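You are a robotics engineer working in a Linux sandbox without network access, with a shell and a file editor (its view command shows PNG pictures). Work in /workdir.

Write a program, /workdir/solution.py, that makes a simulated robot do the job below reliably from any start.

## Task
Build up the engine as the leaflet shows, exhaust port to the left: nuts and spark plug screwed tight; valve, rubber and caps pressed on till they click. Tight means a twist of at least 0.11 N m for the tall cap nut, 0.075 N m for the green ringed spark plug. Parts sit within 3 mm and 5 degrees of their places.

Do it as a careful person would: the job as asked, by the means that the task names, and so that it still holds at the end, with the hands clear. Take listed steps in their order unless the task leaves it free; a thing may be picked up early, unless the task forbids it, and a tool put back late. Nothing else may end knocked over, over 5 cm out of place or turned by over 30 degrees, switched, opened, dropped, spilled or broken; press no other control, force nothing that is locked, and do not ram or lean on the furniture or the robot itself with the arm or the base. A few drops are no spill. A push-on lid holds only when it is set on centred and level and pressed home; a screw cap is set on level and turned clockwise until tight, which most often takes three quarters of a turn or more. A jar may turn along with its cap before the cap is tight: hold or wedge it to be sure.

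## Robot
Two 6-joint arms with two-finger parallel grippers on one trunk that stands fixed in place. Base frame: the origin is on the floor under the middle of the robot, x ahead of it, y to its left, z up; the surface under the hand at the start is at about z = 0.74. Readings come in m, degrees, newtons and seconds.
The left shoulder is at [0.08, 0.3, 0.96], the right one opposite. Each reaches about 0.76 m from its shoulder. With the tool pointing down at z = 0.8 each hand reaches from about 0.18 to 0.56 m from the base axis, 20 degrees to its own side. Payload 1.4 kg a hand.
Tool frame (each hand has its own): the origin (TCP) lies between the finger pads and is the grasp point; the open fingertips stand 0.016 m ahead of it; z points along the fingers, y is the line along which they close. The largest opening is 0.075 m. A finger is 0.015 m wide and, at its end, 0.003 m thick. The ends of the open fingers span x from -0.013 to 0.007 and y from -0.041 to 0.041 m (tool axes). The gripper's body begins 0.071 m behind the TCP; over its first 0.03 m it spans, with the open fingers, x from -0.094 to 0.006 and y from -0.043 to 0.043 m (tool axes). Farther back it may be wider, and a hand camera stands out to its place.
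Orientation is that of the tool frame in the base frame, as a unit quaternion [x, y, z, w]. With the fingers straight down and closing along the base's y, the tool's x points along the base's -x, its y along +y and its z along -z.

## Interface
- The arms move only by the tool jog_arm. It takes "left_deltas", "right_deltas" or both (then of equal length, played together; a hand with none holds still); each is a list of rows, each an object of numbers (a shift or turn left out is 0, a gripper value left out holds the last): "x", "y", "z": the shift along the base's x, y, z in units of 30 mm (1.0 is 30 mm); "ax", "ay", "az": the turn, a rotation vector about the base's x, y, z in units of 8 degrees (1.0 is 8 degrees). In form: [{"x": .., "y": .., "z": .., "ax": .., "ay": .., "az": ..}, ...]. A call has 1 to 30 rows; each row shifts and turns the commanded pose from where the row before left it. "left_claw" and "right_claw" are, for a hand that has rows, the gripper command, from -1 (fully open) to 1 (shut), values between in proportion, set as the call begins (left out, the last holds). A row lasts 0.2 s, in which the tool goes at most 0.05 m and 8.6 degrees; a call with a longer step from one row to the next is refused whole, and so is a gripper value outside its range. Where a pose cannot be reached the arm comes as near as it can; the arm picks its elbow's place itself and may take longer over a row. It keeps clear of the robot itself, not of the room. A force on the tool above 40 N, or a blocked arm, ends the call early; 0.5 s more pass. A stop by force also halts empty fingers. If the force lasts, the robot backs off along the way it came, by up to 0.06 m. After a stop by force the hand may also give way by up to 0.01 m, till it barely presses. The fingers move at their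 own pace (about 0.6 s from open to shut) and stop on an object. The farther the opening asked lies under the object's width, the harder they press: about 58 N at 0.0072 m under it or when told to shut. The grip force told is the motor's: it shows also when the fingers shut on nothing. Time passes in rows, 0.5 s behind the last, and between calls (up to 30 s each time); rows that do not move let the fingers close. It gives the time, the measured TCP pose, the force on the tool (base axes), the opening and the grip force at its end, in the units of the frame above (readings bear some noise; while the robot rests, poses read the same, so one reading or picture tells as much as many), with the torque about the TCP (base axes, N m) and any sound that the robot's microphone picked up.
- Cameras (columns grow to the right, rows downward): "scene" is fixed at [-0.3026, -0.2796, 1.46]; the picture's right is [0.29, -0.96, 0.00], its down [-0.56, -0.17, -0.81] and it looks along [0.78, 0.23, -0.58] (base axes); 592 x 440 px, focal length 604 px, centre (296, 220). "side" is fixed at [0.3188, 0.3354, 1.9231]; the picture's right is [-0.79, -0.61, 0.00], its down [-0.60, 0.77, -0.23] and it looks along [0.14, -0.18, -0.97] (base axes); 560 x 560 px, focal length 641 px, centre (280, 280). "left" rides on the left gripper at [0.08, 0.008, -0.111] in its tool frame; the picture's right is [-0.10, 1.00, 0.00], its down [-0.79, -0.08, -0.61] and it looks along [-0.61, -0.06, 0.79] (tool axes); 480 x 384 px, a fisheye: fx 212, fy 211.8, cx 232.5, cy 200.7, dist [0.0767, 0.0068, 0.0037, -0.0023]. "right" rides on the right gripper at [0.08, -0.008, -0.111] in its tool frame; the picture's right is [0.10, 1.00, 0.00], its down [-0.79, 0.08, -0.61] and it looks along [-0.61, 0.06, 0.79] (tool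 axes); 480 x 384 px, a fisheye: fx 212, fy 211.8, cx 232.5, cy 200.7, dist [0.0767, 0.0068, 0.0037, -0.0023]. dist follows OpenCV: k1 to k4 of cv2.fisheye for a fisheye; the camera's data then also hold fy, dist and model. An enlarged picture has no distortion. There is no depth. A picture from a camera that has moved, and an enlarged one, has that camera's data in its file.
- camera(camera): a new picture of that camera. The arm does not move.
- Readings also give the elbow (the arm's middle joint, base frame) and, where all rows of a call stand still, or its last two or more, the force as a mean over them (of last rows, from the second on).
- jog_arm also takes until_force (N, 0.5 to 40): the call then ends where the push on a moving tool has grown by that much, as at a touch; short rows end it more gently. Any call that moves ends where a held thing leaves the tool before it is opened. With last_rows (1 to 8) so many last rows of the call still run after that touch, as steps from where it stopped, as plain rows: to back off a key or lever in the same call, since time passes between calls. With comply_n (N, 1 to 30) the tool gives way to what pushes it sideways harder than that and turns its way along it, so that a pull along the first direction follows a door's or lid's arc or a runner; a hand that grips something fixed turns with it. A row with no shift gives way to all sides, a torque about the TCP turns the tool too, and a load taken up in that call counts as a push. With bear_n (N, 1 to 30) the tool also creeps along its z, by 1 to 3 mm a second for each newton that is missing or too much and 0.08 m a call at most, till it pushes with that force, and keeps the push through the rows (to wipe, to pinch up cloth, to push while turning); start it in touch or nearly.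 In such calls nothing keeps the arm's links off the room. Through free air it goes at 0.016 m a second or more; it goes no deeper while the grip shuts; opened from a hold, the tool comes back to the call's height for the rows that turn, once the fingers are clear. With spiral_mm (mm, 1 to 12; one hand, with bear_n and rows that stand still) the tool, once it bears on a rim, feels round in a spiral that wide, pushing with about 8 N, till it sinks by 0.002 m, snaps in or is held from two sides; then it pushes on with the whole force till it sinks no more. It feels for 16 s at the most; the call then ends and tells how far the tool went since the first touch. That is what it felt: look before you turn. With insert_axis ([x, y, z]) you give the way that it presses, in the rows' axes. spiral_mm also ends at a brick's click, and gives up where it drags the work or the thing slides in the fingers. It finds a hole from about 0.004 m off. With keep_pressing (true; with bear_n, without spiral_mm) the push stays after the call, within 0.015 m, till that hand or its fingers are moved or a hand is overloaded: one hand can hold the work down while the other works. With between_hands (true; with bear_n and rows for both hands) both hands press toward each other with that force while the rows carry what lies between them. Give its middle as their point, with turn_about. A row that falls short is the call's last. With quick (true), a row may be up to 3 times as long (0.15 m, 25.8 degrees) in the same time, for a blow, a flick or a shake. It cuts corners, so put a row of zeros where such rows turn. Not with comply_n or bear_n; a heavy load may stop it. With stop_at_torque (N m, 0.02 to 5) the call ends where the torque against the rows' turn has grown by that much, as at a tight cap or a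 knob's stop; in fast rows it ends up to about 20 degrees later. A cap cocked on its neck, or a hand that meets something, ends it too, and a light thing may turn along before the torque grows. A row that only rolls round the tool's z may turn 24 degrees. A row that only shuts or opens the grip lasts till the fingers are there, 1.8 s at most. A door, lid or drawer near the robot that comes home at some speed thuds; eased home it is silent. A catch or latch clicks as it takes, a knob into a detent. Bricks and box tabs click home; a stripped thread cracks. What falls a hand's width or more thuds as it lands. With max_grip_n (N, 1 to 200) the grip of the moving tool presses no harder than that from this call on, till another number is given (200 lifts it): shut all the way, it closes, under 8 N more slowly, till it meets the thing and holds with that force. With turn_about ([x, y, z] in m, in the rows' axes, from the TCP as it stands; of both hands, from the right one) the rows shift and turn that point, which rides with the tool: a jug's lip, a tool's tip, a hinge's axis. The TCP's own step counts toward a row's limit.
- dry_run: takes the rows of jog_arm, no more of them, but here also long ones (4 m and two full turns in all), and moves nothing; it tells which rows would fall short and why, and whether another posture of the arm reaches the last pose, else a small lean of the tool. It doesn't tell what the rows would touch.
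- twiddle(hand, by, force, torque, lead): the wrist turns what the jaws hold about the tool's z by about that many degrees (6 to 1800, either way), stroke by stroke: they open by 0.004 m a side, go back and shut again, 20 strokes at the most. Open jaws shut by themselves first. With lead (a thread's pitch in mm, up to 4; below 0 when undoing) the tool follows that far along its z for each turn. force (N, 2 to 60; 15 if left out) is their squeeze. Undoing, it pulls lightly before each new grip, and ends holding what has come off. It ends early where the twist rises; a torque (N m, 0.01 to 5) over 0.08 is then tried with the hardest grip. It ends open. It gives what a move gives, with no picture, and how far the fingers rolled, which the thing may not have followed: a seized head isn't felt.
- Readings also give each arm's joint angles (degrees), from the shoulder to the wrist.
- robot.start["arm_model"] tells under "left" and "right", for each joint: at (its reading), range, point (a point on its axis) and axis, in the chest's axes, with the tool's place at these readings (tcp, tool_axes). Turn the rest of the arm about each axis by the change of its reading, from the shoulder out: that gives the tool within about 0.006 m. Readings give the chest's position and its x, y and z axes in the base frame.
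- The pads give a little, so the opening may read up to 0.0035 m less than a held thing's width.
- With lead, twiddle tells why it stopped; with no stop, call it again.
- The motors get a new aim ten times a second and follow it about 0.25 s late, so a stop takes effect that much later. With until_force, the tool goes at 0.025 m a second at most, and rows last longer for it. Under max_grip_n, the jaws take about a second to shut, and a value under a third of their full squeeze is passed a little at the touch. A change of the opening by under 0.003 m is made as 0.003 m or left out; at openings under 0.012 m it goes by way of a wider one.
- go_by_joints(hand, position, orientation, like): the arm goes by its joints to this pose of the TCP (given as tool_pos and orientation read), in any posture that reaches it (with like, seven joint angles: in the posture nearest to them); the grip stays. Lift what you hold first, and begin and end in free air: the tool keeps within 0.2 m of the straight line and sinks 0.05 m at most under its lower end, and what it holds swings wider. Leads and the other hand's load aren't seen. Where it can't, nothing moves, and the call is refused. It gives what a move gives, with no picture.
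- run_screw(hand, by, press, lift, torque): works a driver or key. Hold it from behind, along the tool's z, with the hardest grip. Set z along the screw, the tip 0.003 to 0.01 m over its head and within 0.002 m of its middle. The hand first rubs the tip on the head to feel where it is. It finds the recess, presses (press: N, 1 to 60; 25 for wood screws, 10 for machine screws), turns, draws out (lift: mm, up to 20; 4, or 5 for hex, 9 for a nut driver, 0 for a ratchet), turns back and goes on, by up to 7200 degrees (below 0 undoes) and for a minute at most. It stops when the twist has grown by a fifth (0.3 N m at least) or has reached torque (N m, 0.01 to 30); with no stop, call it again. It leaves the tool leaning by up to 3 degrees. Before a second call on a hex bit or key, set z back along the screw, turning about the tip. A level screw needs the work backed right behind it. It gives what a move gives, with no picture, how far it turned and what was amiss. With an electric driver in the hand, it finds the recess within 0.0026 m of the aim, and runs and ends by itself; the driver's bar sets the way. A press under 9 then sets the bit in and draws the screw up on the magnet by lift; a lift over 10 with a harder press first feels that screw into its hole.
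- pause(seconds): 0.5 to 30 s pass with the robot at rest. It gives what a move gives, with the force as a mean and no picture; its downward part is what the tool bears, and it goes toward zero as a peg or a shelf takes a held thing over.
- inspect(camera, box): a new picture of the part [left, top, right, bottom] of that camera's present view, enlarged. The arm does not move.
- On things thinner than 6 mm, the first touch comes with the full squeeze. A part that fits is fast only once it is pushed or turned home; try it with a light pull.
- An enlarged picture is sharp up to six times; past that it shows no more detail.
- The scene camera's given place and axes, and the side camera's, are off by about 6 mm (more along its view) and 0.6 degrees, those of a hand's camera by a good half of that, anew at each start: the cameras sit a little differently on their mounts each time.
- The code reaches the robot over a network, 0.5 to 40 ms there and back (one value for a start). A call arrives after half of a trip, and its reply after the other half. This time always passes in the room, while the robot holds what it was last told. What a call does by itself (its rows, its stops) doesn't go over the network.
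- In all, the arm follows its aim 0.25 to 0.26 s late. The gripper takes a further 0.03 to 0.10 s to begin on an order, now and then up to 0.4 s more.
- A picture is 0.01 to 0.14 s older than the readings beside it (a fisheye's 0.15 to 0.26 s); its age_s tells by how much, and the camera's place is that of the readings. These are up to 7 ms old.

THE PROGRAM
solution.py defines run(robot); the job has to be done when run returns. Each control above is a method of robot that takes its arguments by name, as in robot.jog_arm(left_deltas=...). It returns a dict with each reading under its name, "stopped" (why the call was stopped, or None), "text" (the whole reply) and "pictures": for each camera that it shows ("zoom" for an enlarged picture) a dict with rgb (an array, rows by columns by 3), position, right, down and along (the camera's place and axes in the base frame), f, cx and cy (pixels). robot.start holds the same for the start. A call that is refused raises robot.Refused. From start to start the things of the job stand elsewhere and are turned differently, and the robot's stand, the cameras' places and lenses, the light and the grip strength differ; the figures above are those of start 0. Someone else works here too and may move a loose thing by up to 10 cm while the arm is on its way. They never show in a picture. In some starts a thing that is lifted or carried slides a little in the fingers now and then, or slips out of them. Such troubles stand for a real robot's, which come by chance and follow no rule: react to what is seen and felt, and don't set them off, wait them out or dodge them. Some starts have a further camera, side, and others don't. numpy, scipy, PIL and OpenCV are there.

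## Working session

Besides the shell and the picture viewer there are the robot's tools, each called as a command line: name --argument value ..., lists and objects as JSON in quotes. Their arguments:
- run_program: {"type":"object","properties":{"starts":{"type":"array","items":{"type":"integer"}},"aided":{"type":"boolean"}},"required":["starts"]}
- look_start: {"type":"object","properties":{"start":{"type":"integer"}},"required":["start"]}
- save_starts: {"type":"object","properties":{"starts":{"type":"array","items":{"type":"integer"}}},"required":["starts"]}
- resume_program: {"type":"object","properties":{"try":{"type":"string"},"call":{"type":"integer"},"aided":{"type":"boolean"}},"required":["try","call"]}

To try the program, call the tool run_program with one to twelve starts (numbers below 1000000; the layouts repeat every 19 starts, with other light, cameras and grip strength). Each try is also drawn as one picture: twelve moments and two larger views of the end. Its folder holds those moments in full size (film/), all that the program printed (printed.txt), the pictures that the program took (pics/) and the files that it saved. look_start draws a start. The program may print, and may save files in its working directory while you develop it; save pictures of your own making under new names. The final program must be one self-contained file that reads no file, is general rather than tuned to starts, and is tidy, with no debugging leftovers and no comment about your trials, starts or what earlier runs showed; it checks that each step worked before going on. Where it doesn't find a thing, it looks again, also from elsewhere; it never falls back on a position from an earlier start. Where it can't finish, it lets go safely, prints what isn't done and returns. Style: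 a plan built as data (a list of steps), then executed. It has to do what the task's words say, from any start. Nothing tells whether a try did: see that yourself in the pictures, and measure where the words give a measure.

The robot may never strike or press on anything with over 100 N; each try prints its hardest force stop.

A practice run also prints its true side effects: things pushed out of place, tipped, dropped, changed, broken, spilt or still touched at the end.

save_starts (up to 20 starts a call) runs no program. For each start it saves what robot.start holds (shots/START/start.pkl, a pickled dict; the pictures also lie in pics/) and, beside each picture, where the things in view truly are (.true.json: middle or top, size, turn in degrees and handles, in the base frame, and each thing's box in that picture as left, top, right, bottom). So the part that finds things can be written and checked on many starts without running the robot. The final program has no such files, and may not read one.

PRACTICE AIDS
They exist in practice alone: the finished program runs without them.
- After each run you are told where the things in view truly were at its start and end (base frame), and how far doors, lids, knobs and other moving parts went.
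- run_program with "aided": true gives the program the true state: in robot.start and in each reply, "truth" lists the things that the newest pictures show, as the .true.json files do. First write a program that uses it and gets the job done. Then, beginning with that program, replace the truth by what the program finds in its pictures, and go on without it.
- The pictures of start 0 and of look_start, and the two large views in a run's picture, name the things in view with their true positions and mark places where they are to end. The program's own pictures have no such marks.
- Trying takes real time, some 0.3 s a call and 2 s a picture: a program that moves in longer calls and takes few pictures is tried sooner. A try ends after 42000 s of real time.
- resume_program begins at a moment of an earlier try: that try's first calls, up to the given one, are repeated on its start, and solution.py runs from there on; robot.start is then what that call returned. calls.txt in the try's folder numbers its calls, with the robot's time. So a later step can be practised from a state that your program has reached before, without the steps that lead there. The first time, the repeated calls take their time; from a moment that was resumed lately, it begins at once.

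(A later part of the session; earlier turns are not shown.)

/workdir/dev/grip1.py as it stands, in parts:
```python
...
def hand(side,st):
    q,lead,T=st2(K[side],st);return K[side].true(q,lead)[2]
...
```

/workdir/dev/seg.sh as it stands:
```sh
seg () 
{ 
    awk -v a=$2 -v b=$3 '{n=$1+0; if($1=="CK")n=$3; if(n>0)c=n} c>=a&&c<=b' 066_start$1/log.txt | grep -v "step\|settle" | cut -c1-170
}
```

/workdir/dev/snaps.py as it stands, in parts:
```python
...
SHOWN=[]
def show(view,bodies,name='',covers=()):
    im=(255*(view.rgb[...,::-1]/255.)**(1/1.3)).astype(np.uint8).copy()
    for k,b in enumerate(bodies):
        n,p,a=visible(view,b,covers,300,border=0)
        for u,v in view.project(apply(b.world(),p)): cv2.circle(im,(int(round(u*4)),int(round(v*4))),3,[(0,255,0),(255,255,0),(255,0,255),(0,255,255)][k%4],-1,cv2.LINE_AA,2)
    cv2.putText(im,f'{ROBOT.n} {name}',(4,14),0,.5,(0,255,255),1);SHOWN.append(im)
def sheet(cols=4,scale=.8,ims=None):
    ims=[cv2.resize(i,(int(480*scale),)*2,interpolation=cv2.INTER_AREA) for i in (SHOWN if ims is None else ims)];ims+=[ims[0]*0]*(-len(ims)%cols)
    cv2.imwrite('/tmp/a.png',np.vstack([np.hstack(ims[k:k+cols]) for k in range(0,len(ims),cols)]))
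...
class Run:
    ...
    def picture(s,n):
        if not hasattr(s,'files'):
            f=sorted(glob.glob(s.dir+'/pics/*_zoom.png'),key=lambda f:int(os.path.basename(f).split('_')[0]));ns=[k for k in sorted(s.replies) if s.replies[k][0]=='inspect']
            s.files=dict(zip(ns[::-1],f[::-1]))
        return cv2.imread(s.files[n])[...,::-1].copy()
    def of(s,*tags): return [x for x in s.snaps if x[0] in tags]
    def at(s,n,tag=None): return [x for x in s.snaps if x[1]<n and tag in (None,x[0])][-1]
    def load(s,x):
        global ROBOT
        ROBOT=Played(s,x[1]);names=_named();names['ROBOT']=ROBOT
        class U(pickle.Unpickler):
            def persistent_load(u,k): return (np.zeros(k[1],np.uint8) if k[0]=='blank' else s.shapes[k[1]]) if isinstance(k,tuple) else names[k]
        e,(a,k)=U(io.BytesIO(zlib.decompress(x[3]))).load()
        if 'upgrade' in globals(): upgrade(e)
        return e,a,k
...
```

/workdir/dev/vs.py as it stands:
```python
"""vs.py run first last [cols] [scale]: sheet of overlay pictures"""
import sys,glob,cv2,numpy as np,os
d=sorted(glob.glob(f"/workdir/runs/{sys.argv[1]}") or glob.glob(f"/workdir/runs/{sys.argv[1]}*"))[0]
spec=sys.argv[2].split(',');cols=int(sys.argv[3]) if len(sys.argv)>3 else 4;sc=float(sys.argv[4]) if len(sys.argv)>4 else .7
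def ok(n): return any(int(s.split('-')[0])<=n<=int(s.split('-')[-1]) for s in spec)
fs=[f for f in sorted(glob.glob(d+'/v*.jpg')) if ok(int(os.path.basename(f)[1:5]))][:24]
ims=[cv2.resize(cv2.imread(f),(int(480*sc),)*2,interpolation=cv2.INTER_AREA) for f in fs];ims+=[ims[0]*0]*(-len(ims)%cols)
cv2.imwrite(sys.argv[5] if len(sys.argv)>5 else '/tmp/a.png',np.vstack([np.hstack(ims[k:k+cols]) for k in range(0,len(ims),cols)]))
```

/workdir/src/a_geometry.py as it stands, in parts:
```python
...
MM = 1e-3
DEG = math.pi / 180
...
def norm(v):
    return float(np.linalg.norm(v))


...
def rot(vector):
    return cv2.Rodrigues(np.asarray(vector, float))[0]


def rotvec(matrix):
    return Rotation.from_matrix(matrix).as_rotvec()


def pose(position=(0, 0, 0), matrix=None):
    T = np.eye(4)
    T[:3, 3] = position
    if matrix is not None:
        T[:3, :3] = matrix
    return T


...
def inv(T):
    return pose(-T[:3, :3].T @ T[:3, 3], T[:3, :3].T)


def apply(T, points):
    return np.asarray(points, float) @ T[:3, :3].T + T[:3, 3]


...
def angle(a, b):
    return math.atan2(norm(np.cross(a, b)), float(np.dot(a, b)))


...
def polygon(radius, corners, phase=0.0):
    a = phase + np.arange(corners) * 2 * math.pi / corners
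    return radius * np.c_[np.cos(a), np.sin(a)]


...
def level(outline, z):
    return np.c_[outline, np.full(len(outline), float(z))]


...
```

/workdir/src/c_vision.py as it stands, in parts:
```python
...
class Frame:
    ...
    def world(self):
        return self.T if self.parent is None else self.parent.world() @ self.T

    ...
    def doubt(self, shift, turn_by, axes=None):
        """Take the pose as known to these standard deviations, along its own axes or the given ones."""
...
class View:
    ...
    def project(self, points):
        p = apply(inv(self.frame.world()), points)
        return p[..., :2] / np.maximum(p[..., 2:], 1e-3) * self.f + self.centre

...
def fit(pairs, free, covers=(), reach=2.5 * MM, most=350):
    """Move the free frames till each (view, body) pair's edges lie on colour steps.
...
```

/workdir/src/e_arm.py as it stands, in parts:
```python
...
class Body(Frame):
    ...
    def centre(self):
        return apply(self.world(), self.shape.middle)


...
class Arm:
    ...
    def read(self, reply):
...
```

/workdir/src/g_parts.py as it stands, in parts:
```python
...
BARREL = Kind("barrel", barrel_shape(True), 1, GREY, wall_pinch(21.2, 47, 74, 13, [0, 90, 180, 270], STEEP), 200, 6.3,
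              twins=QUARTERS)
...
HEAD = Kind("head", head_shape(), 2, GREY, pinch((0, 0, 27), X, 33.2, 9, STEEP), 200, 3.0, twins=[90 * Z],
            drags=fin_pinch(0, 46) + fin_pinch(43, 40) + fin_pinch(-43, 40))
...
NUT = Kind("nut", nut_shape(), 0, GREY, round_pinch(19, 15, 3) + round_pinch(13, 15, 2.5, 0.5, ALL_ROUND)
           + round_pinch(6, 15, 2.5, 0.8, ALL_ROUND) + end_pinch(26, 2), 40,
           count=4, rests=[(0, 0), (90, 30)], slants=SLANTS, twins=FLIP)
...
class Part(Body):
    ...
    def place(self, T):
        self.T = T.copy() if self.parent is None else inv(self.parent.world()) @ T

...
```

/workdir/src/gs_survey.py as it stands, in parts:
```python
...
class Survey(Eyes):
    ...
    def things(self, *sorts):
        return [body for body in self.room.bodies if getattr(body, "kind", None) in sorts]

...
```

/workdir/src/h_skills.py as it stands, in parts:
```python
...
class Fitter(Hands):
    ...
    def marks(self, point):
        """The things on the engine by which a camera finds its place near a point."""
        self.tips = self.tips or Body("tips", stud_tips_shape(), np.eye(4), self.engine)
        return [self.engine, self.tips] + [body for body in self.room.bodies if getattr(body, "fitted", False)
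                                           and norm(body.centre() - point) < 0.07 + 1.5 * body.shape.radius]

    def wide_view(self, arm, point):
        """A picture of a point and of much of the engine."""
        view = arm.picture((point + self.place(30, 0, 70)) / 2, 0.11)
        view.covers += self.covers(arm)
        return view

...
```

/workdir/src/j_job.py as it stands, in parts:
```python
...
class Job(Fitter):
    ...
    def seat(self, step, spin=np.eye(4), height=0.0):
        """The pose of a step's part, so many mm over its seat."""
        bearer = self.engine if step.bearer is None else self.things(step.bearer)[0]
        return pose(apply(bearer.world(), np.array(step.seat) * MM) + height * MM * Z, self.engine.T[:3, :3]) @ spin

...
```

View /tmp/a.png

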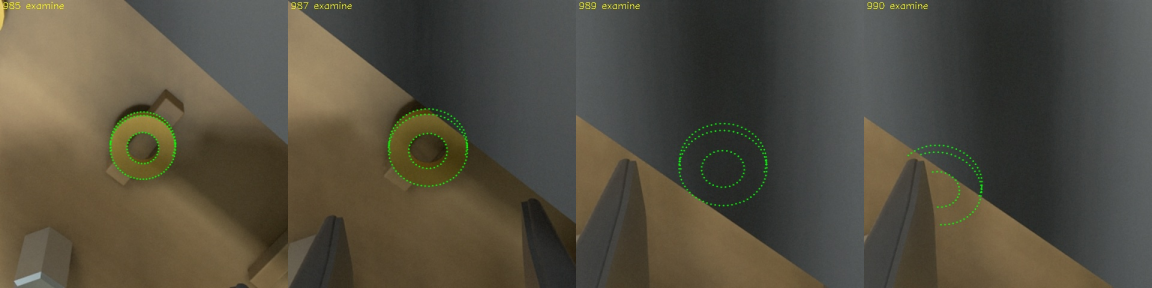

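```bash
cd /workdir/dev; python3 vs.py 066_start7 1680,1692,1718,1812-1843 4 0.62 /tmp/a.png; cd ../runs; . ../dev/seg.sh; seg 7 1713 1843 | grep gauge | cut -c1-100
```

```text
1718 gauge 0.83 [0.24 0.03 8.28] tilt 0.63 phase 8.78
1736 gauge 0.88 [ 0.48 -0.12  7.5 ] tilt 0.34 phase 25.83
1750 gauge 0.88 [ 0.36 -0.1   6.46] tilt 0.34 phase 25.47
1764 gauge 0.87 [0.46 0.02 5.53] tilt 0.33 phase 26.95
1778 gauge 0.88 [ 0.34 -0.16  4.67] tilt 0.38 phase 25.01
1792 gauge 0.88 [ 0.39 -0.14  3.55] tilt 0.46 phase 25.03
1806 gauge 0.93 [ 0.1  -0.09  2.18] tilt 0.36 phase 49.18
1815 gauge 0.94 [ 0.1  -0.03  2.53] tilt 0.50 phase 35.57
1827 gauge 0.87 [ 0.58 -0.14  2.68] tilt 0.49 phase 23.81
1832 gauge 0.85 [ 0.35 -0.11  2.7 ] tilt 0.39 phase 23.35
1837 gauge 0.85 [ 0.59 -0.15  2.54] tilt 0.48 phase 22.76
1842 gauge 0.81 [ 0.71 -0.32  3.01] tilt 0.60 phase 22.10
```

View /tmp/a.png

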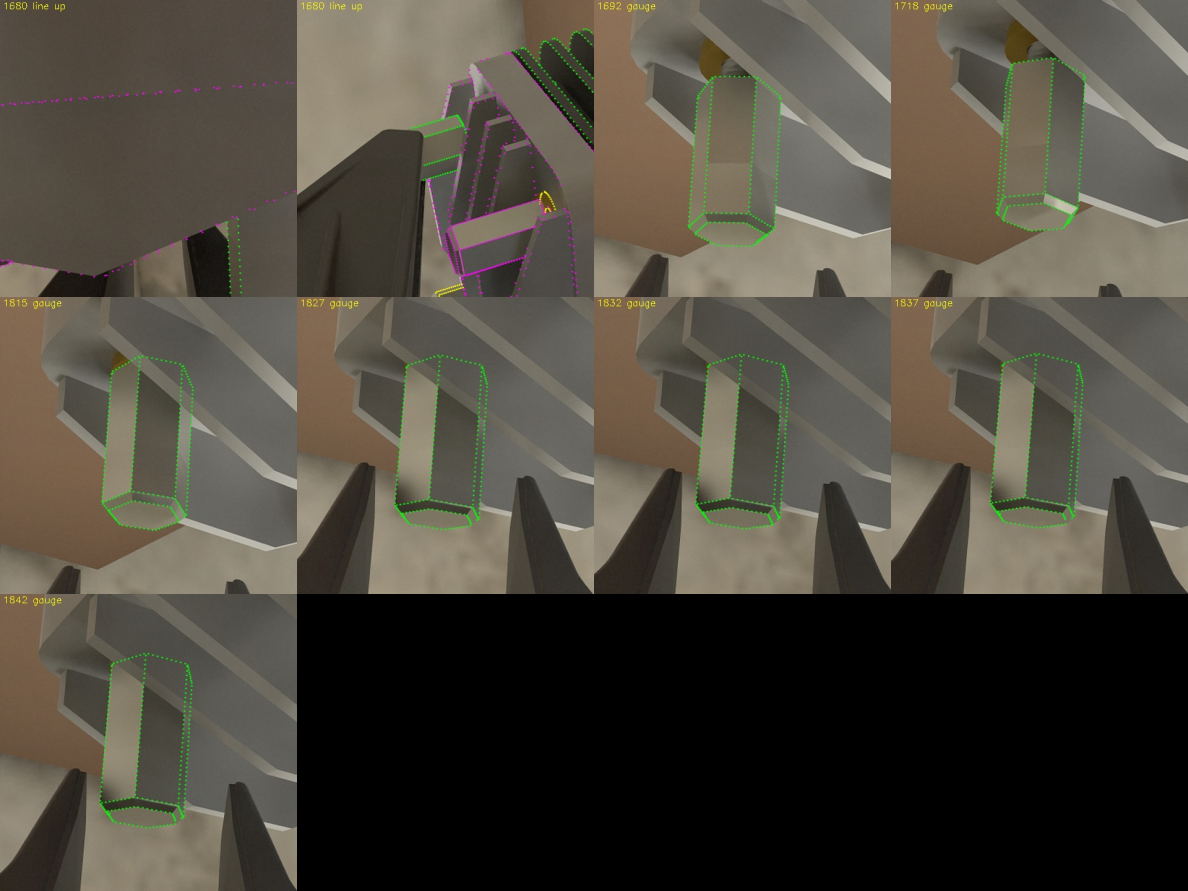

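```bash
cd /workdir/runs; ls 066_start7 | grep -v "^v\|^ck" ; ls 066_start7/film | head -30; grep -h "head\|standing" 066_start7/log.txt | grep -v "line up" | sed -n 1,60p | tail -32 | cut -c1-130
```

```text
calls.txt
film
film.png
log.txt
moves.pkl
pics
printed.txt
replies.pkl
replies.txt
shapes.pkl
snaps.pkl
solution.py
00_0s.png
01_75s.png
02_172s.png
03_341s.png
04_662s.png
05_1009s.png
06_1246s.png
07_1706s.png
08_2340s.png
09_3037s.png
10_3372s.png
11_3915s.png
660 examine head 0.33 [  6.6  -11.26  13.12  -0.84  -2.37  26.5 ]
670 look at head [(array([ -3.95, -27.81,   1.05,   0.15,  -0.29, -25.61]), 1.03)]
670 plan head 0.36 [('left', 'hold 12 lean 48', 'skew 0', 47, [-0.0, -0.0, 0.16], 1.0)]
674 examine head 0.70 [-0.56 -0.02 -0.68  0.14  0.13 -0.1 ]
676 examine head 0.69 [ 0.21 -0.09  0.19 -0.06 -0.   -0.07]
678 examine head 0.74 [-0.2  -0.12 -0.37 -0.21  0.01  0.29]
683 load head 0.74 [ 0.22  0.09  0.16 -0.04 -0.06  0.33] opening 34.80
685 load head 0.78 [ 0.02 -0.    0.02 -0.06  0.03 -0.01] opening 34.80
689 load head 0.76 [-0.02 -0.02  0.03  0.05 -0.01  0.03] opening 34.80
CK call 728 t 771 cpu 116 placed head
730 locate head [0.72 0.73 0.46 0.4 ] [ 0.36 -0.2   0.21 -0.13 -0.14  0.09]
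730 standing 0.32 False
CK call 730 t 771 cpu 117 done 9 head
773 standing -0.16 False
824 standing -0.19 False
883 standing -0.05 False
950 standing 0.65 False
2102 standing 4.35 True
2117 standing 6.04 True
2132 standing 4.88 True
2147 standing 5.70 True
2158 standing 5.93 True
2162 standing 4.74 True
2178 standing 5.09 True
2189 standing 4.82 True
2204 standing 5.92 True
2215 standing 5.85 True
2217 standing 5.69 True
2232 standing 6.20 True
2242 standing 4.90 True
2254 standing 5.81 True
2265 standing 4.80 True
```

```bash
cd /workdir/dev; cat > /tmp/t.py <<'E'
exec(open('snaps.py').read())
R=Run('066_start7')
print(sorted(set(x[0] for x in R.snaps)))
for n in (1692,1827,1040):
    x=R.at(n,'gauge'); e,a,k=R.load(x); arm,part,seat=a
    view=e.wide_view(arm,seat[:3,3]); m=e.marks(seat[:3,3])
    r=fit([(view,b) for b in m],[arm.hand.doubt(0.003,0.01)],reach=6*MM);print(x[1],[(b.name,round(p[0],2),p[1]) for b,p in zip(m,r)], apply(inv(e.engine.T),seat[:3,3])*1000)
    show(view,m,'wide')
    v=arm.picture(part.centre(), part.shape.radius + 0.01); show(v,e.things(HEAD),'close')
sheet(2,1.1,SHOWN[:4])
E
python3 /tmp/t.py
```

```text
['examine', 'examine_load', 'gauge', 'get_level', 'line_up', 'locate', 'look_at', 'moves', 'orient', 'put_down', 'stroke']
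1690 [('engine', 0.66, 63), ('tips', 0.55, 2), ('base gasket', 0.0, 0), ('barrel', 0.9, 350), ('head gasket', 0.0, 0), ('head', 0.94, 350), ('washer', 0.99, 48), ('washer', 0.0, 0), ('washer', 0.97, 19), ('washer', 0.68, 23), ('nut', 0.9, 247), ('nut', 0.86, 162), ('nut', 0.73, 202)] [-29.   29.  173.5]
1825 [('engine', 0.63, 65), ('tips', 0.0, 0), ('base gasket', 0.0, 0), ('barrel', 0.9, 350), ('head gasket', 0.0, 0), ('head', 0.94, 350), ('washer', 0.81, 40), ('washer', 0.0, 0), ('washer', 0.92, 6), ('washer', 0.79, 7), ('nut', 0.85, 239), ('nut', 0.81, 148), ('nut', 0.8, 171)] [-29.   29.  173.5]
1036 [('engine', 0.87, 163), ('tips', 0.91, 137), ('valve', 0.97, 162), ('rubber', 0.95, 350), ('dowel', 0.0, 0), ('base gasket', 0.0, 0), ('barrel', 0.91, 350), ('head gasket', 0.0, 0), ('head', 0.92, 350), ('washer', 0.84, 68), ('washer', 1.0, 32), ('washer', 0.83, 43)] [ 29.   29.  173.5]
```

View /tmp/a.png

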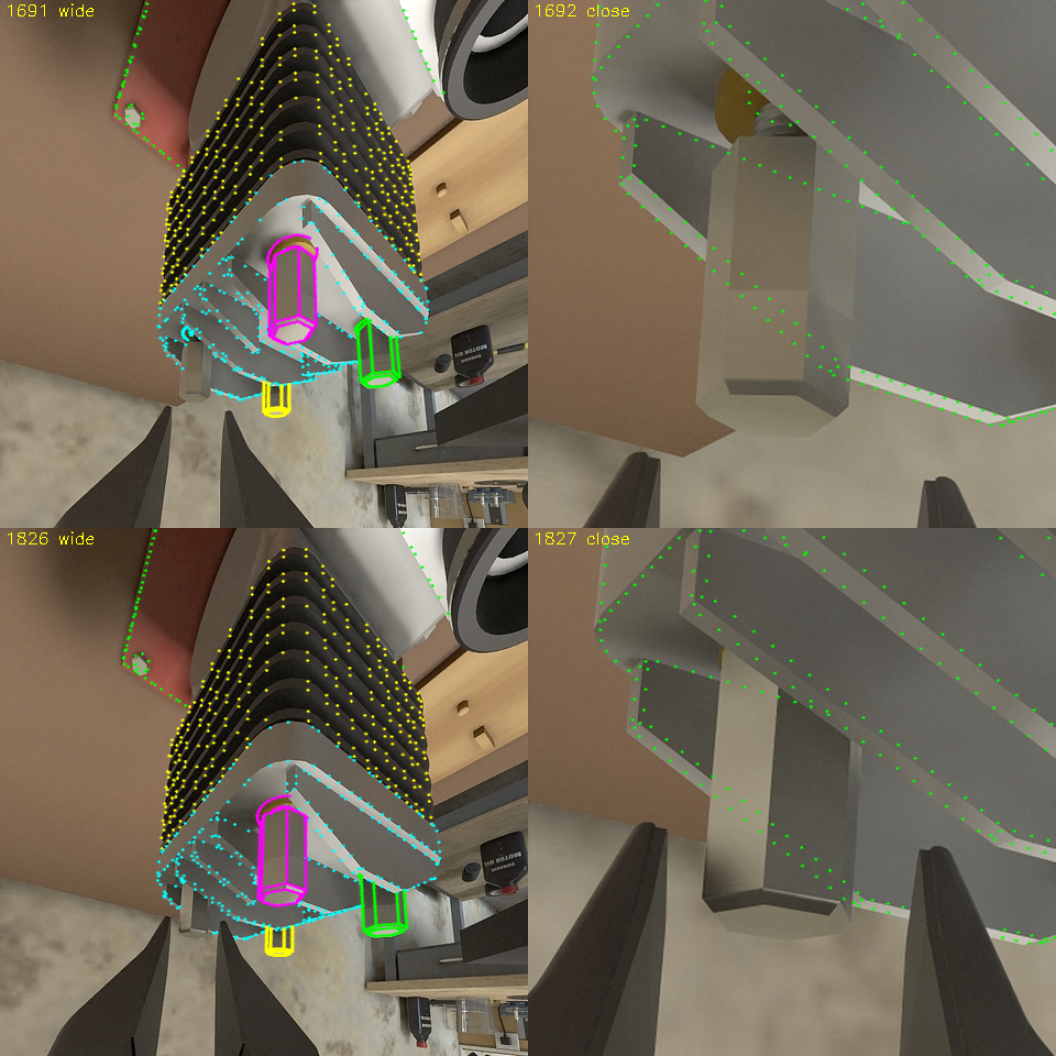

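```bash
cd /workdir/dev; cat > /tmp/t.py <<'E'
exec(open('snaps.py').read())
R=Run('066_start7')
for x in [x for x in R.of('orient') if x[1]>1899][:14]:
    e,a,k=R.load(x); arm,point=a
    view=e.wide_view(arm,point); m=e.marks(point)
    fit([(view,b) for b in m if b.name!='nut'],[arm.hand.doubt(0.003,0.01)],reach=6*MM)
    nuts=[b for b in e.things(NUT) if norm(b.centre()-e.place(0,0,180))<0.08]
    out=[]
    for b in nuts:
        p=apply(inv(e.engine.T),b.world()[:3,3])*1000
        res=[]
        for h in (0,2.5):
          for ph in (0,20,40):
            b.place(e.engine.T@pose((29*np.sign(p[0])*MM,29*np.sign(p[1])*MM,(173.5+h)*MM),rot(Z*ph*DEG)))
            r=fit([(view,b)],[b.doubt((.0004,.0004,.002),(DEG,DEG,15*DEG))],reach=1.5*MM)[0]
            res.append((r[0],r[1],apply(inv(e.engine.T),b.world()[:3,3])[2]*1000-173.5,b.world()))
        r=max(res,key=lambda r:r[0]);b.place(r[3]);out.append(f'{np.sign(p[:2])} {r[2]:.1f} ({r[0]:.2f},{r[1]})')
    print(x[1],arm.side,*out); show(view,nuts,'w')
sheet(2,1.1,SHOWN[:2])
E
python3 /tmp/t.py
```

```text
1900 left [1. 1.] 2.5 (0.84,142) [-1. -1.] 2.5 (0.84,247) [ 1. -1.] 2.4 (0.86,247) [-1.  1.] 2.3 (0.97,224)
1901 right [1. 1.] 2.5 (0.94,178) [-1. -1.] 2.5 (0.93,132) [ 1. -1.] 2.0 (0.95,164) [-1.  1.] 2.9 (0.90,132)
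1938 right [1. 1.] 3.2 (0.89,256) [-1. -1.] 0.0 (0.95,24) [ 1. -1.] 2.2 (0.96,231) [-1.  1.] 2.5 (0.90,213)
1956 right [1. 1.] 2.8 (0.96,200) [-1. -1.] 1.4 (0.95,53) [ 1. -1.] 1.8 (0.91,183) [-1.  1.] 2.4 (0.88,196)
1970 right [1. 1.] 2.8 (0.97,198) [-1. -1.] 1.3 (0.96,50) [ 1. -1.] 1.9 (0.93,181) [-1.  1.] 2.2 (0.91,193)
1984 right [1. 1.] 2.9 (0.98,227) [-1. -1.] 0.9 (0.94,48) [ 1. -1.] 1.7 (0.89,175) [-1.  1.] 2.0 (0.89,179)
1989 right [1. 1.] 2.8 (0.96,228) [-1. -1.] 0.5 (0.94,43) [ 1. -1.] 1.4 (0.89,172) [-1.  1.] 2.1 (0.92,191)
2017 left [1. 1.] 1.8 (0.81,159) [-1. -1.] 0.6 (0.86,232) [ 1. -1.] 1.2 (0.91,229) [-1.  1.] 1.2 (0.92,165)
2018 right [1. 1.] 2.6 (0.94,120) [-1. -1.] -0.0 (0.00,0) [ 1. -1.] 1.1 (1.00,3) [-1.  1.] -0.0 (0.00,0)
2078 right [1. 1.] 3.0 (0.83,111) [-1. -1.] 0.6 (0.93,32) [ 1. -1.] 3.4 (0.99,65) [-1.  1.] 2.5 (0.97,47)
2100 right [1. 1.] 3.3 (0.76,120) [-1. -1.] 2.5 (0.91,257) [ 1. -1.] -0.0 (0.00,0) [-1.  1.] -0.0 (0.00,0)
2105 right [1. 1.] 1.7 (0.90,243) [-1. -1.] 1.6 (0.86,227) [ 1. -1.] 1.8 (0.94,257) [-1.  1.] 1.8 (0.99,220)
2107 right [1. 1.] 1.4 (0.93,229) [-1. -1.] 1.0 (0.85,207) [ 1. -1.] 1.4 (0.95,254) [-1.  1.] 1.6 (0.97,191)
2115 right [1. 1.] 1.7 (0.92,246) [-1. -1.] 1.0 (0.87,223) [ 1. -1.] 1.5 (0.97,257) [-1.  1.] 0.6 (0.97,213)
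```

```bash
cd /workdir/dev; python3 - <<'E'
import cv2
im=cv2.imread('/tmp/a.png');print(im.shape)
E
cat >> /tmp/t.py <<'E'
ims=[]
for x in [x for x in R.of('orient') if x[1] in (1900,2105)]:
    e,a,k=R.load(x); arm,point=a
    view=e.wide_view(arm,point); m=e.marks(point)
    fit([(view,b) for b in m if b.name!='nut'],[arm.hand.doubt(0.003,0.01)],reach=6*MM)
    nuts=[b for b in e.things(NUT) if norm(b.centre()-e.place(0,0,180))<0.08]
    c=view.project(e.place(0,0,188)).astype(int); s=2.8
    im=cv2.warpAffine(view.rgb[...,::-1],np.array([[s,0,300-s*c[0]],[0,s,300-s*c[1]]]),(600,600),flags=cv2.INTER_CUBIC)
    for b in nuts:
        p=apply(inv(e.engine.T),b.world()[:3,3])*1000
        for h,col in ((26,(0,255,0)),(28.5,(0,0,255))):
            for u,v in (view.project(apply(e.engine.T,(level(polygon(6,24),173.5+h)+[29*np.sign(p[0]),29*np.sign(p[1]),0])*MM))-c)*s+300: cv2.circle(im,(int(u),int(v)),1,col,-1)
    ims.append(im)
cv2.imwrite('/tmp/a.png',np.hstack(ims))
E
python3 /tmp/t.py >/dev/null
```

```text
(528, 1056, 3)
```

View /tmp/a.png

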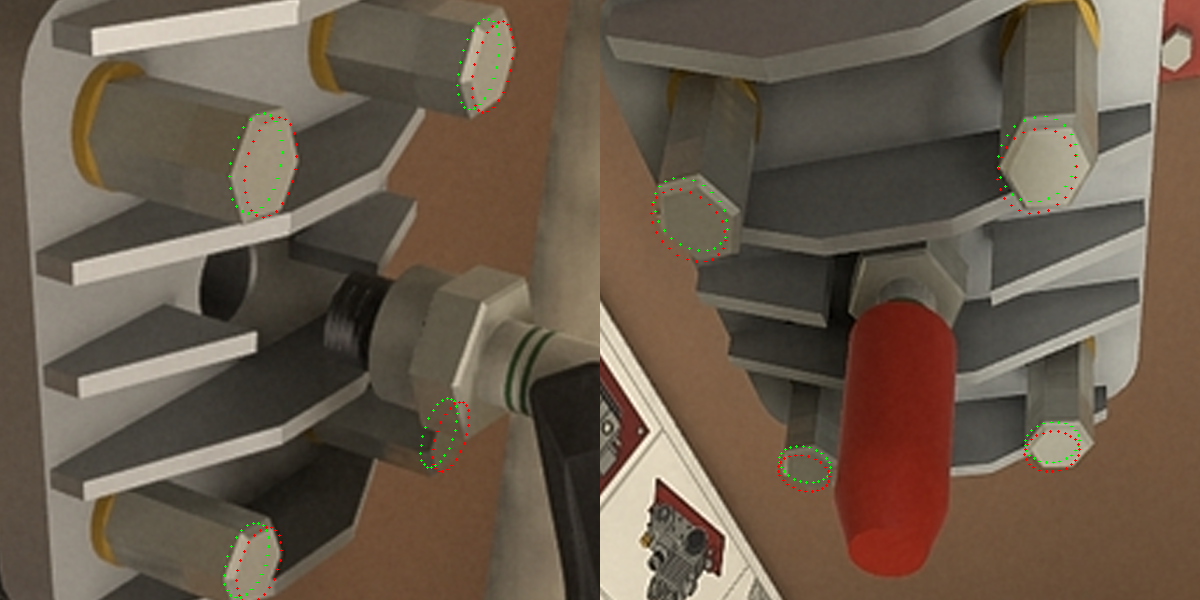

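```bash
cd /workdir/dev; cat > /tmp/t.py <<'E'
exec(open('snaps.py').read())
for run in ('066_start7','066_start0','066_start10'):
  R=Run(run)
  xs=[x for x in R.of('orient') if x[1]>730]
  for x in xs[::len(xs)//6]:
    e,a,k=R.load(x)
    print(x[1],*[f'{b.name} {(b.T[:3,3]*1000).round(1)} {(rotvec(b.T[:3,:3])/DEG).round(1)[2]} tilt {angle(b.T[:3,2],Z)/DEG:.1f}' for b in e.things(BARREL,HEAD) if b.fitted])
E
python3 /tmp/t.py
```

```text
753 barrel [ 0.5  0.2 83.4] -0.2 tilt 0.2 head [ -0.1   0.4 159. ] -179.9 tilt 0.0
1104 barrel [ 0.1  0.1 84. ] -0.3 tilt 0.0 head [  0.2  -0.3 159.4] 179.7 tilt 0.1
1387 barrel [ 0.3 -0.1 83.9] -0.2 tilt 0.1 head [ -1.   -0.7 159.3] -179.9 tilt 0.2
1748 barrel [-0.5  1.4 85.7] -0.6 tilt 0.9 head [  0.    0.5 161.2] -179.7 tilt 0.8
2078 barrel [ 0.8  0.4 84.2] 1.0 tilt 0.7 head [ -0.4  -0.8 160.6] 179.7 tilt 1.6
2182 barrel [ 1.2  0.3 84.1] 0.7 tilt 0.8 head [ -0.5  -0.7 160. ] 179.6 tilt 1.3
2259 barrel [ 1.2  0.3 84.1] 0.7 tilt 0.8 head [ -0.5  -0.7 160. ] 179.6 tilt 1.3
731 barrel [-0.3  0.3 83.6] -0.3 tilt 0.1
1102 barrel [ 0.1  0.1 84.3] -0.4 tilt 0.2 head [ -0.2   0.3 159. ] 179.5 tilt 0.2
1362 barrel [ 0.1  0.4 83.2] -0.4 tilt 0.5 head [  1.1   0.1 158.3] 179.6 tilt 0.4
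1566 barrel [-0.3  0.2 83.4] -0.5 tilt 0.3 head [ -1.2   0.2 158.9] 180.0 tilt 0.5
1911 barrel [-1.1 -0.2 83.1] -0.3 tilt 0.6 head [  0.2  -1.1 159. ] -179.9 tilt 0.7
2144 barrel [-1.4 -0.3 83.9] -0.9 tilt 0.3 head [ -1.8  -1.3 159.3] 179.3 tilt 0.5
748 barrel [-0.   0.1 84.5] -0.0 tilt 0.1
1255 barrel [-1.6  0.7 82.4] -0.0 tilt 0.1 head [ -2.2   0.8 157.3] -0.1 tilt 0.2
1642 barrel [ 0.1  0.2 83.6] -0.3 tilt 0.3 head [  1.   -0.6 159. ] -0.2 tilt 0.5
2345 barrel [ 0.2 -0.  85. ] 0.9 tilt 2.0 head [ -0.1  -1.5 158. ] -0.5 tilt 0.6
2752 barrel [-0.9 -0.2 84.7] -1.7 tilt 0.6 head [ -2.7   0.2 160.5] -1.4 tilt 2.2
2837 barrel [-0.9 -0.2 84.7] -1.7 tilt 0.6 head [ -2.7   0.2 160.5] -1.4 tilt 2.2
```

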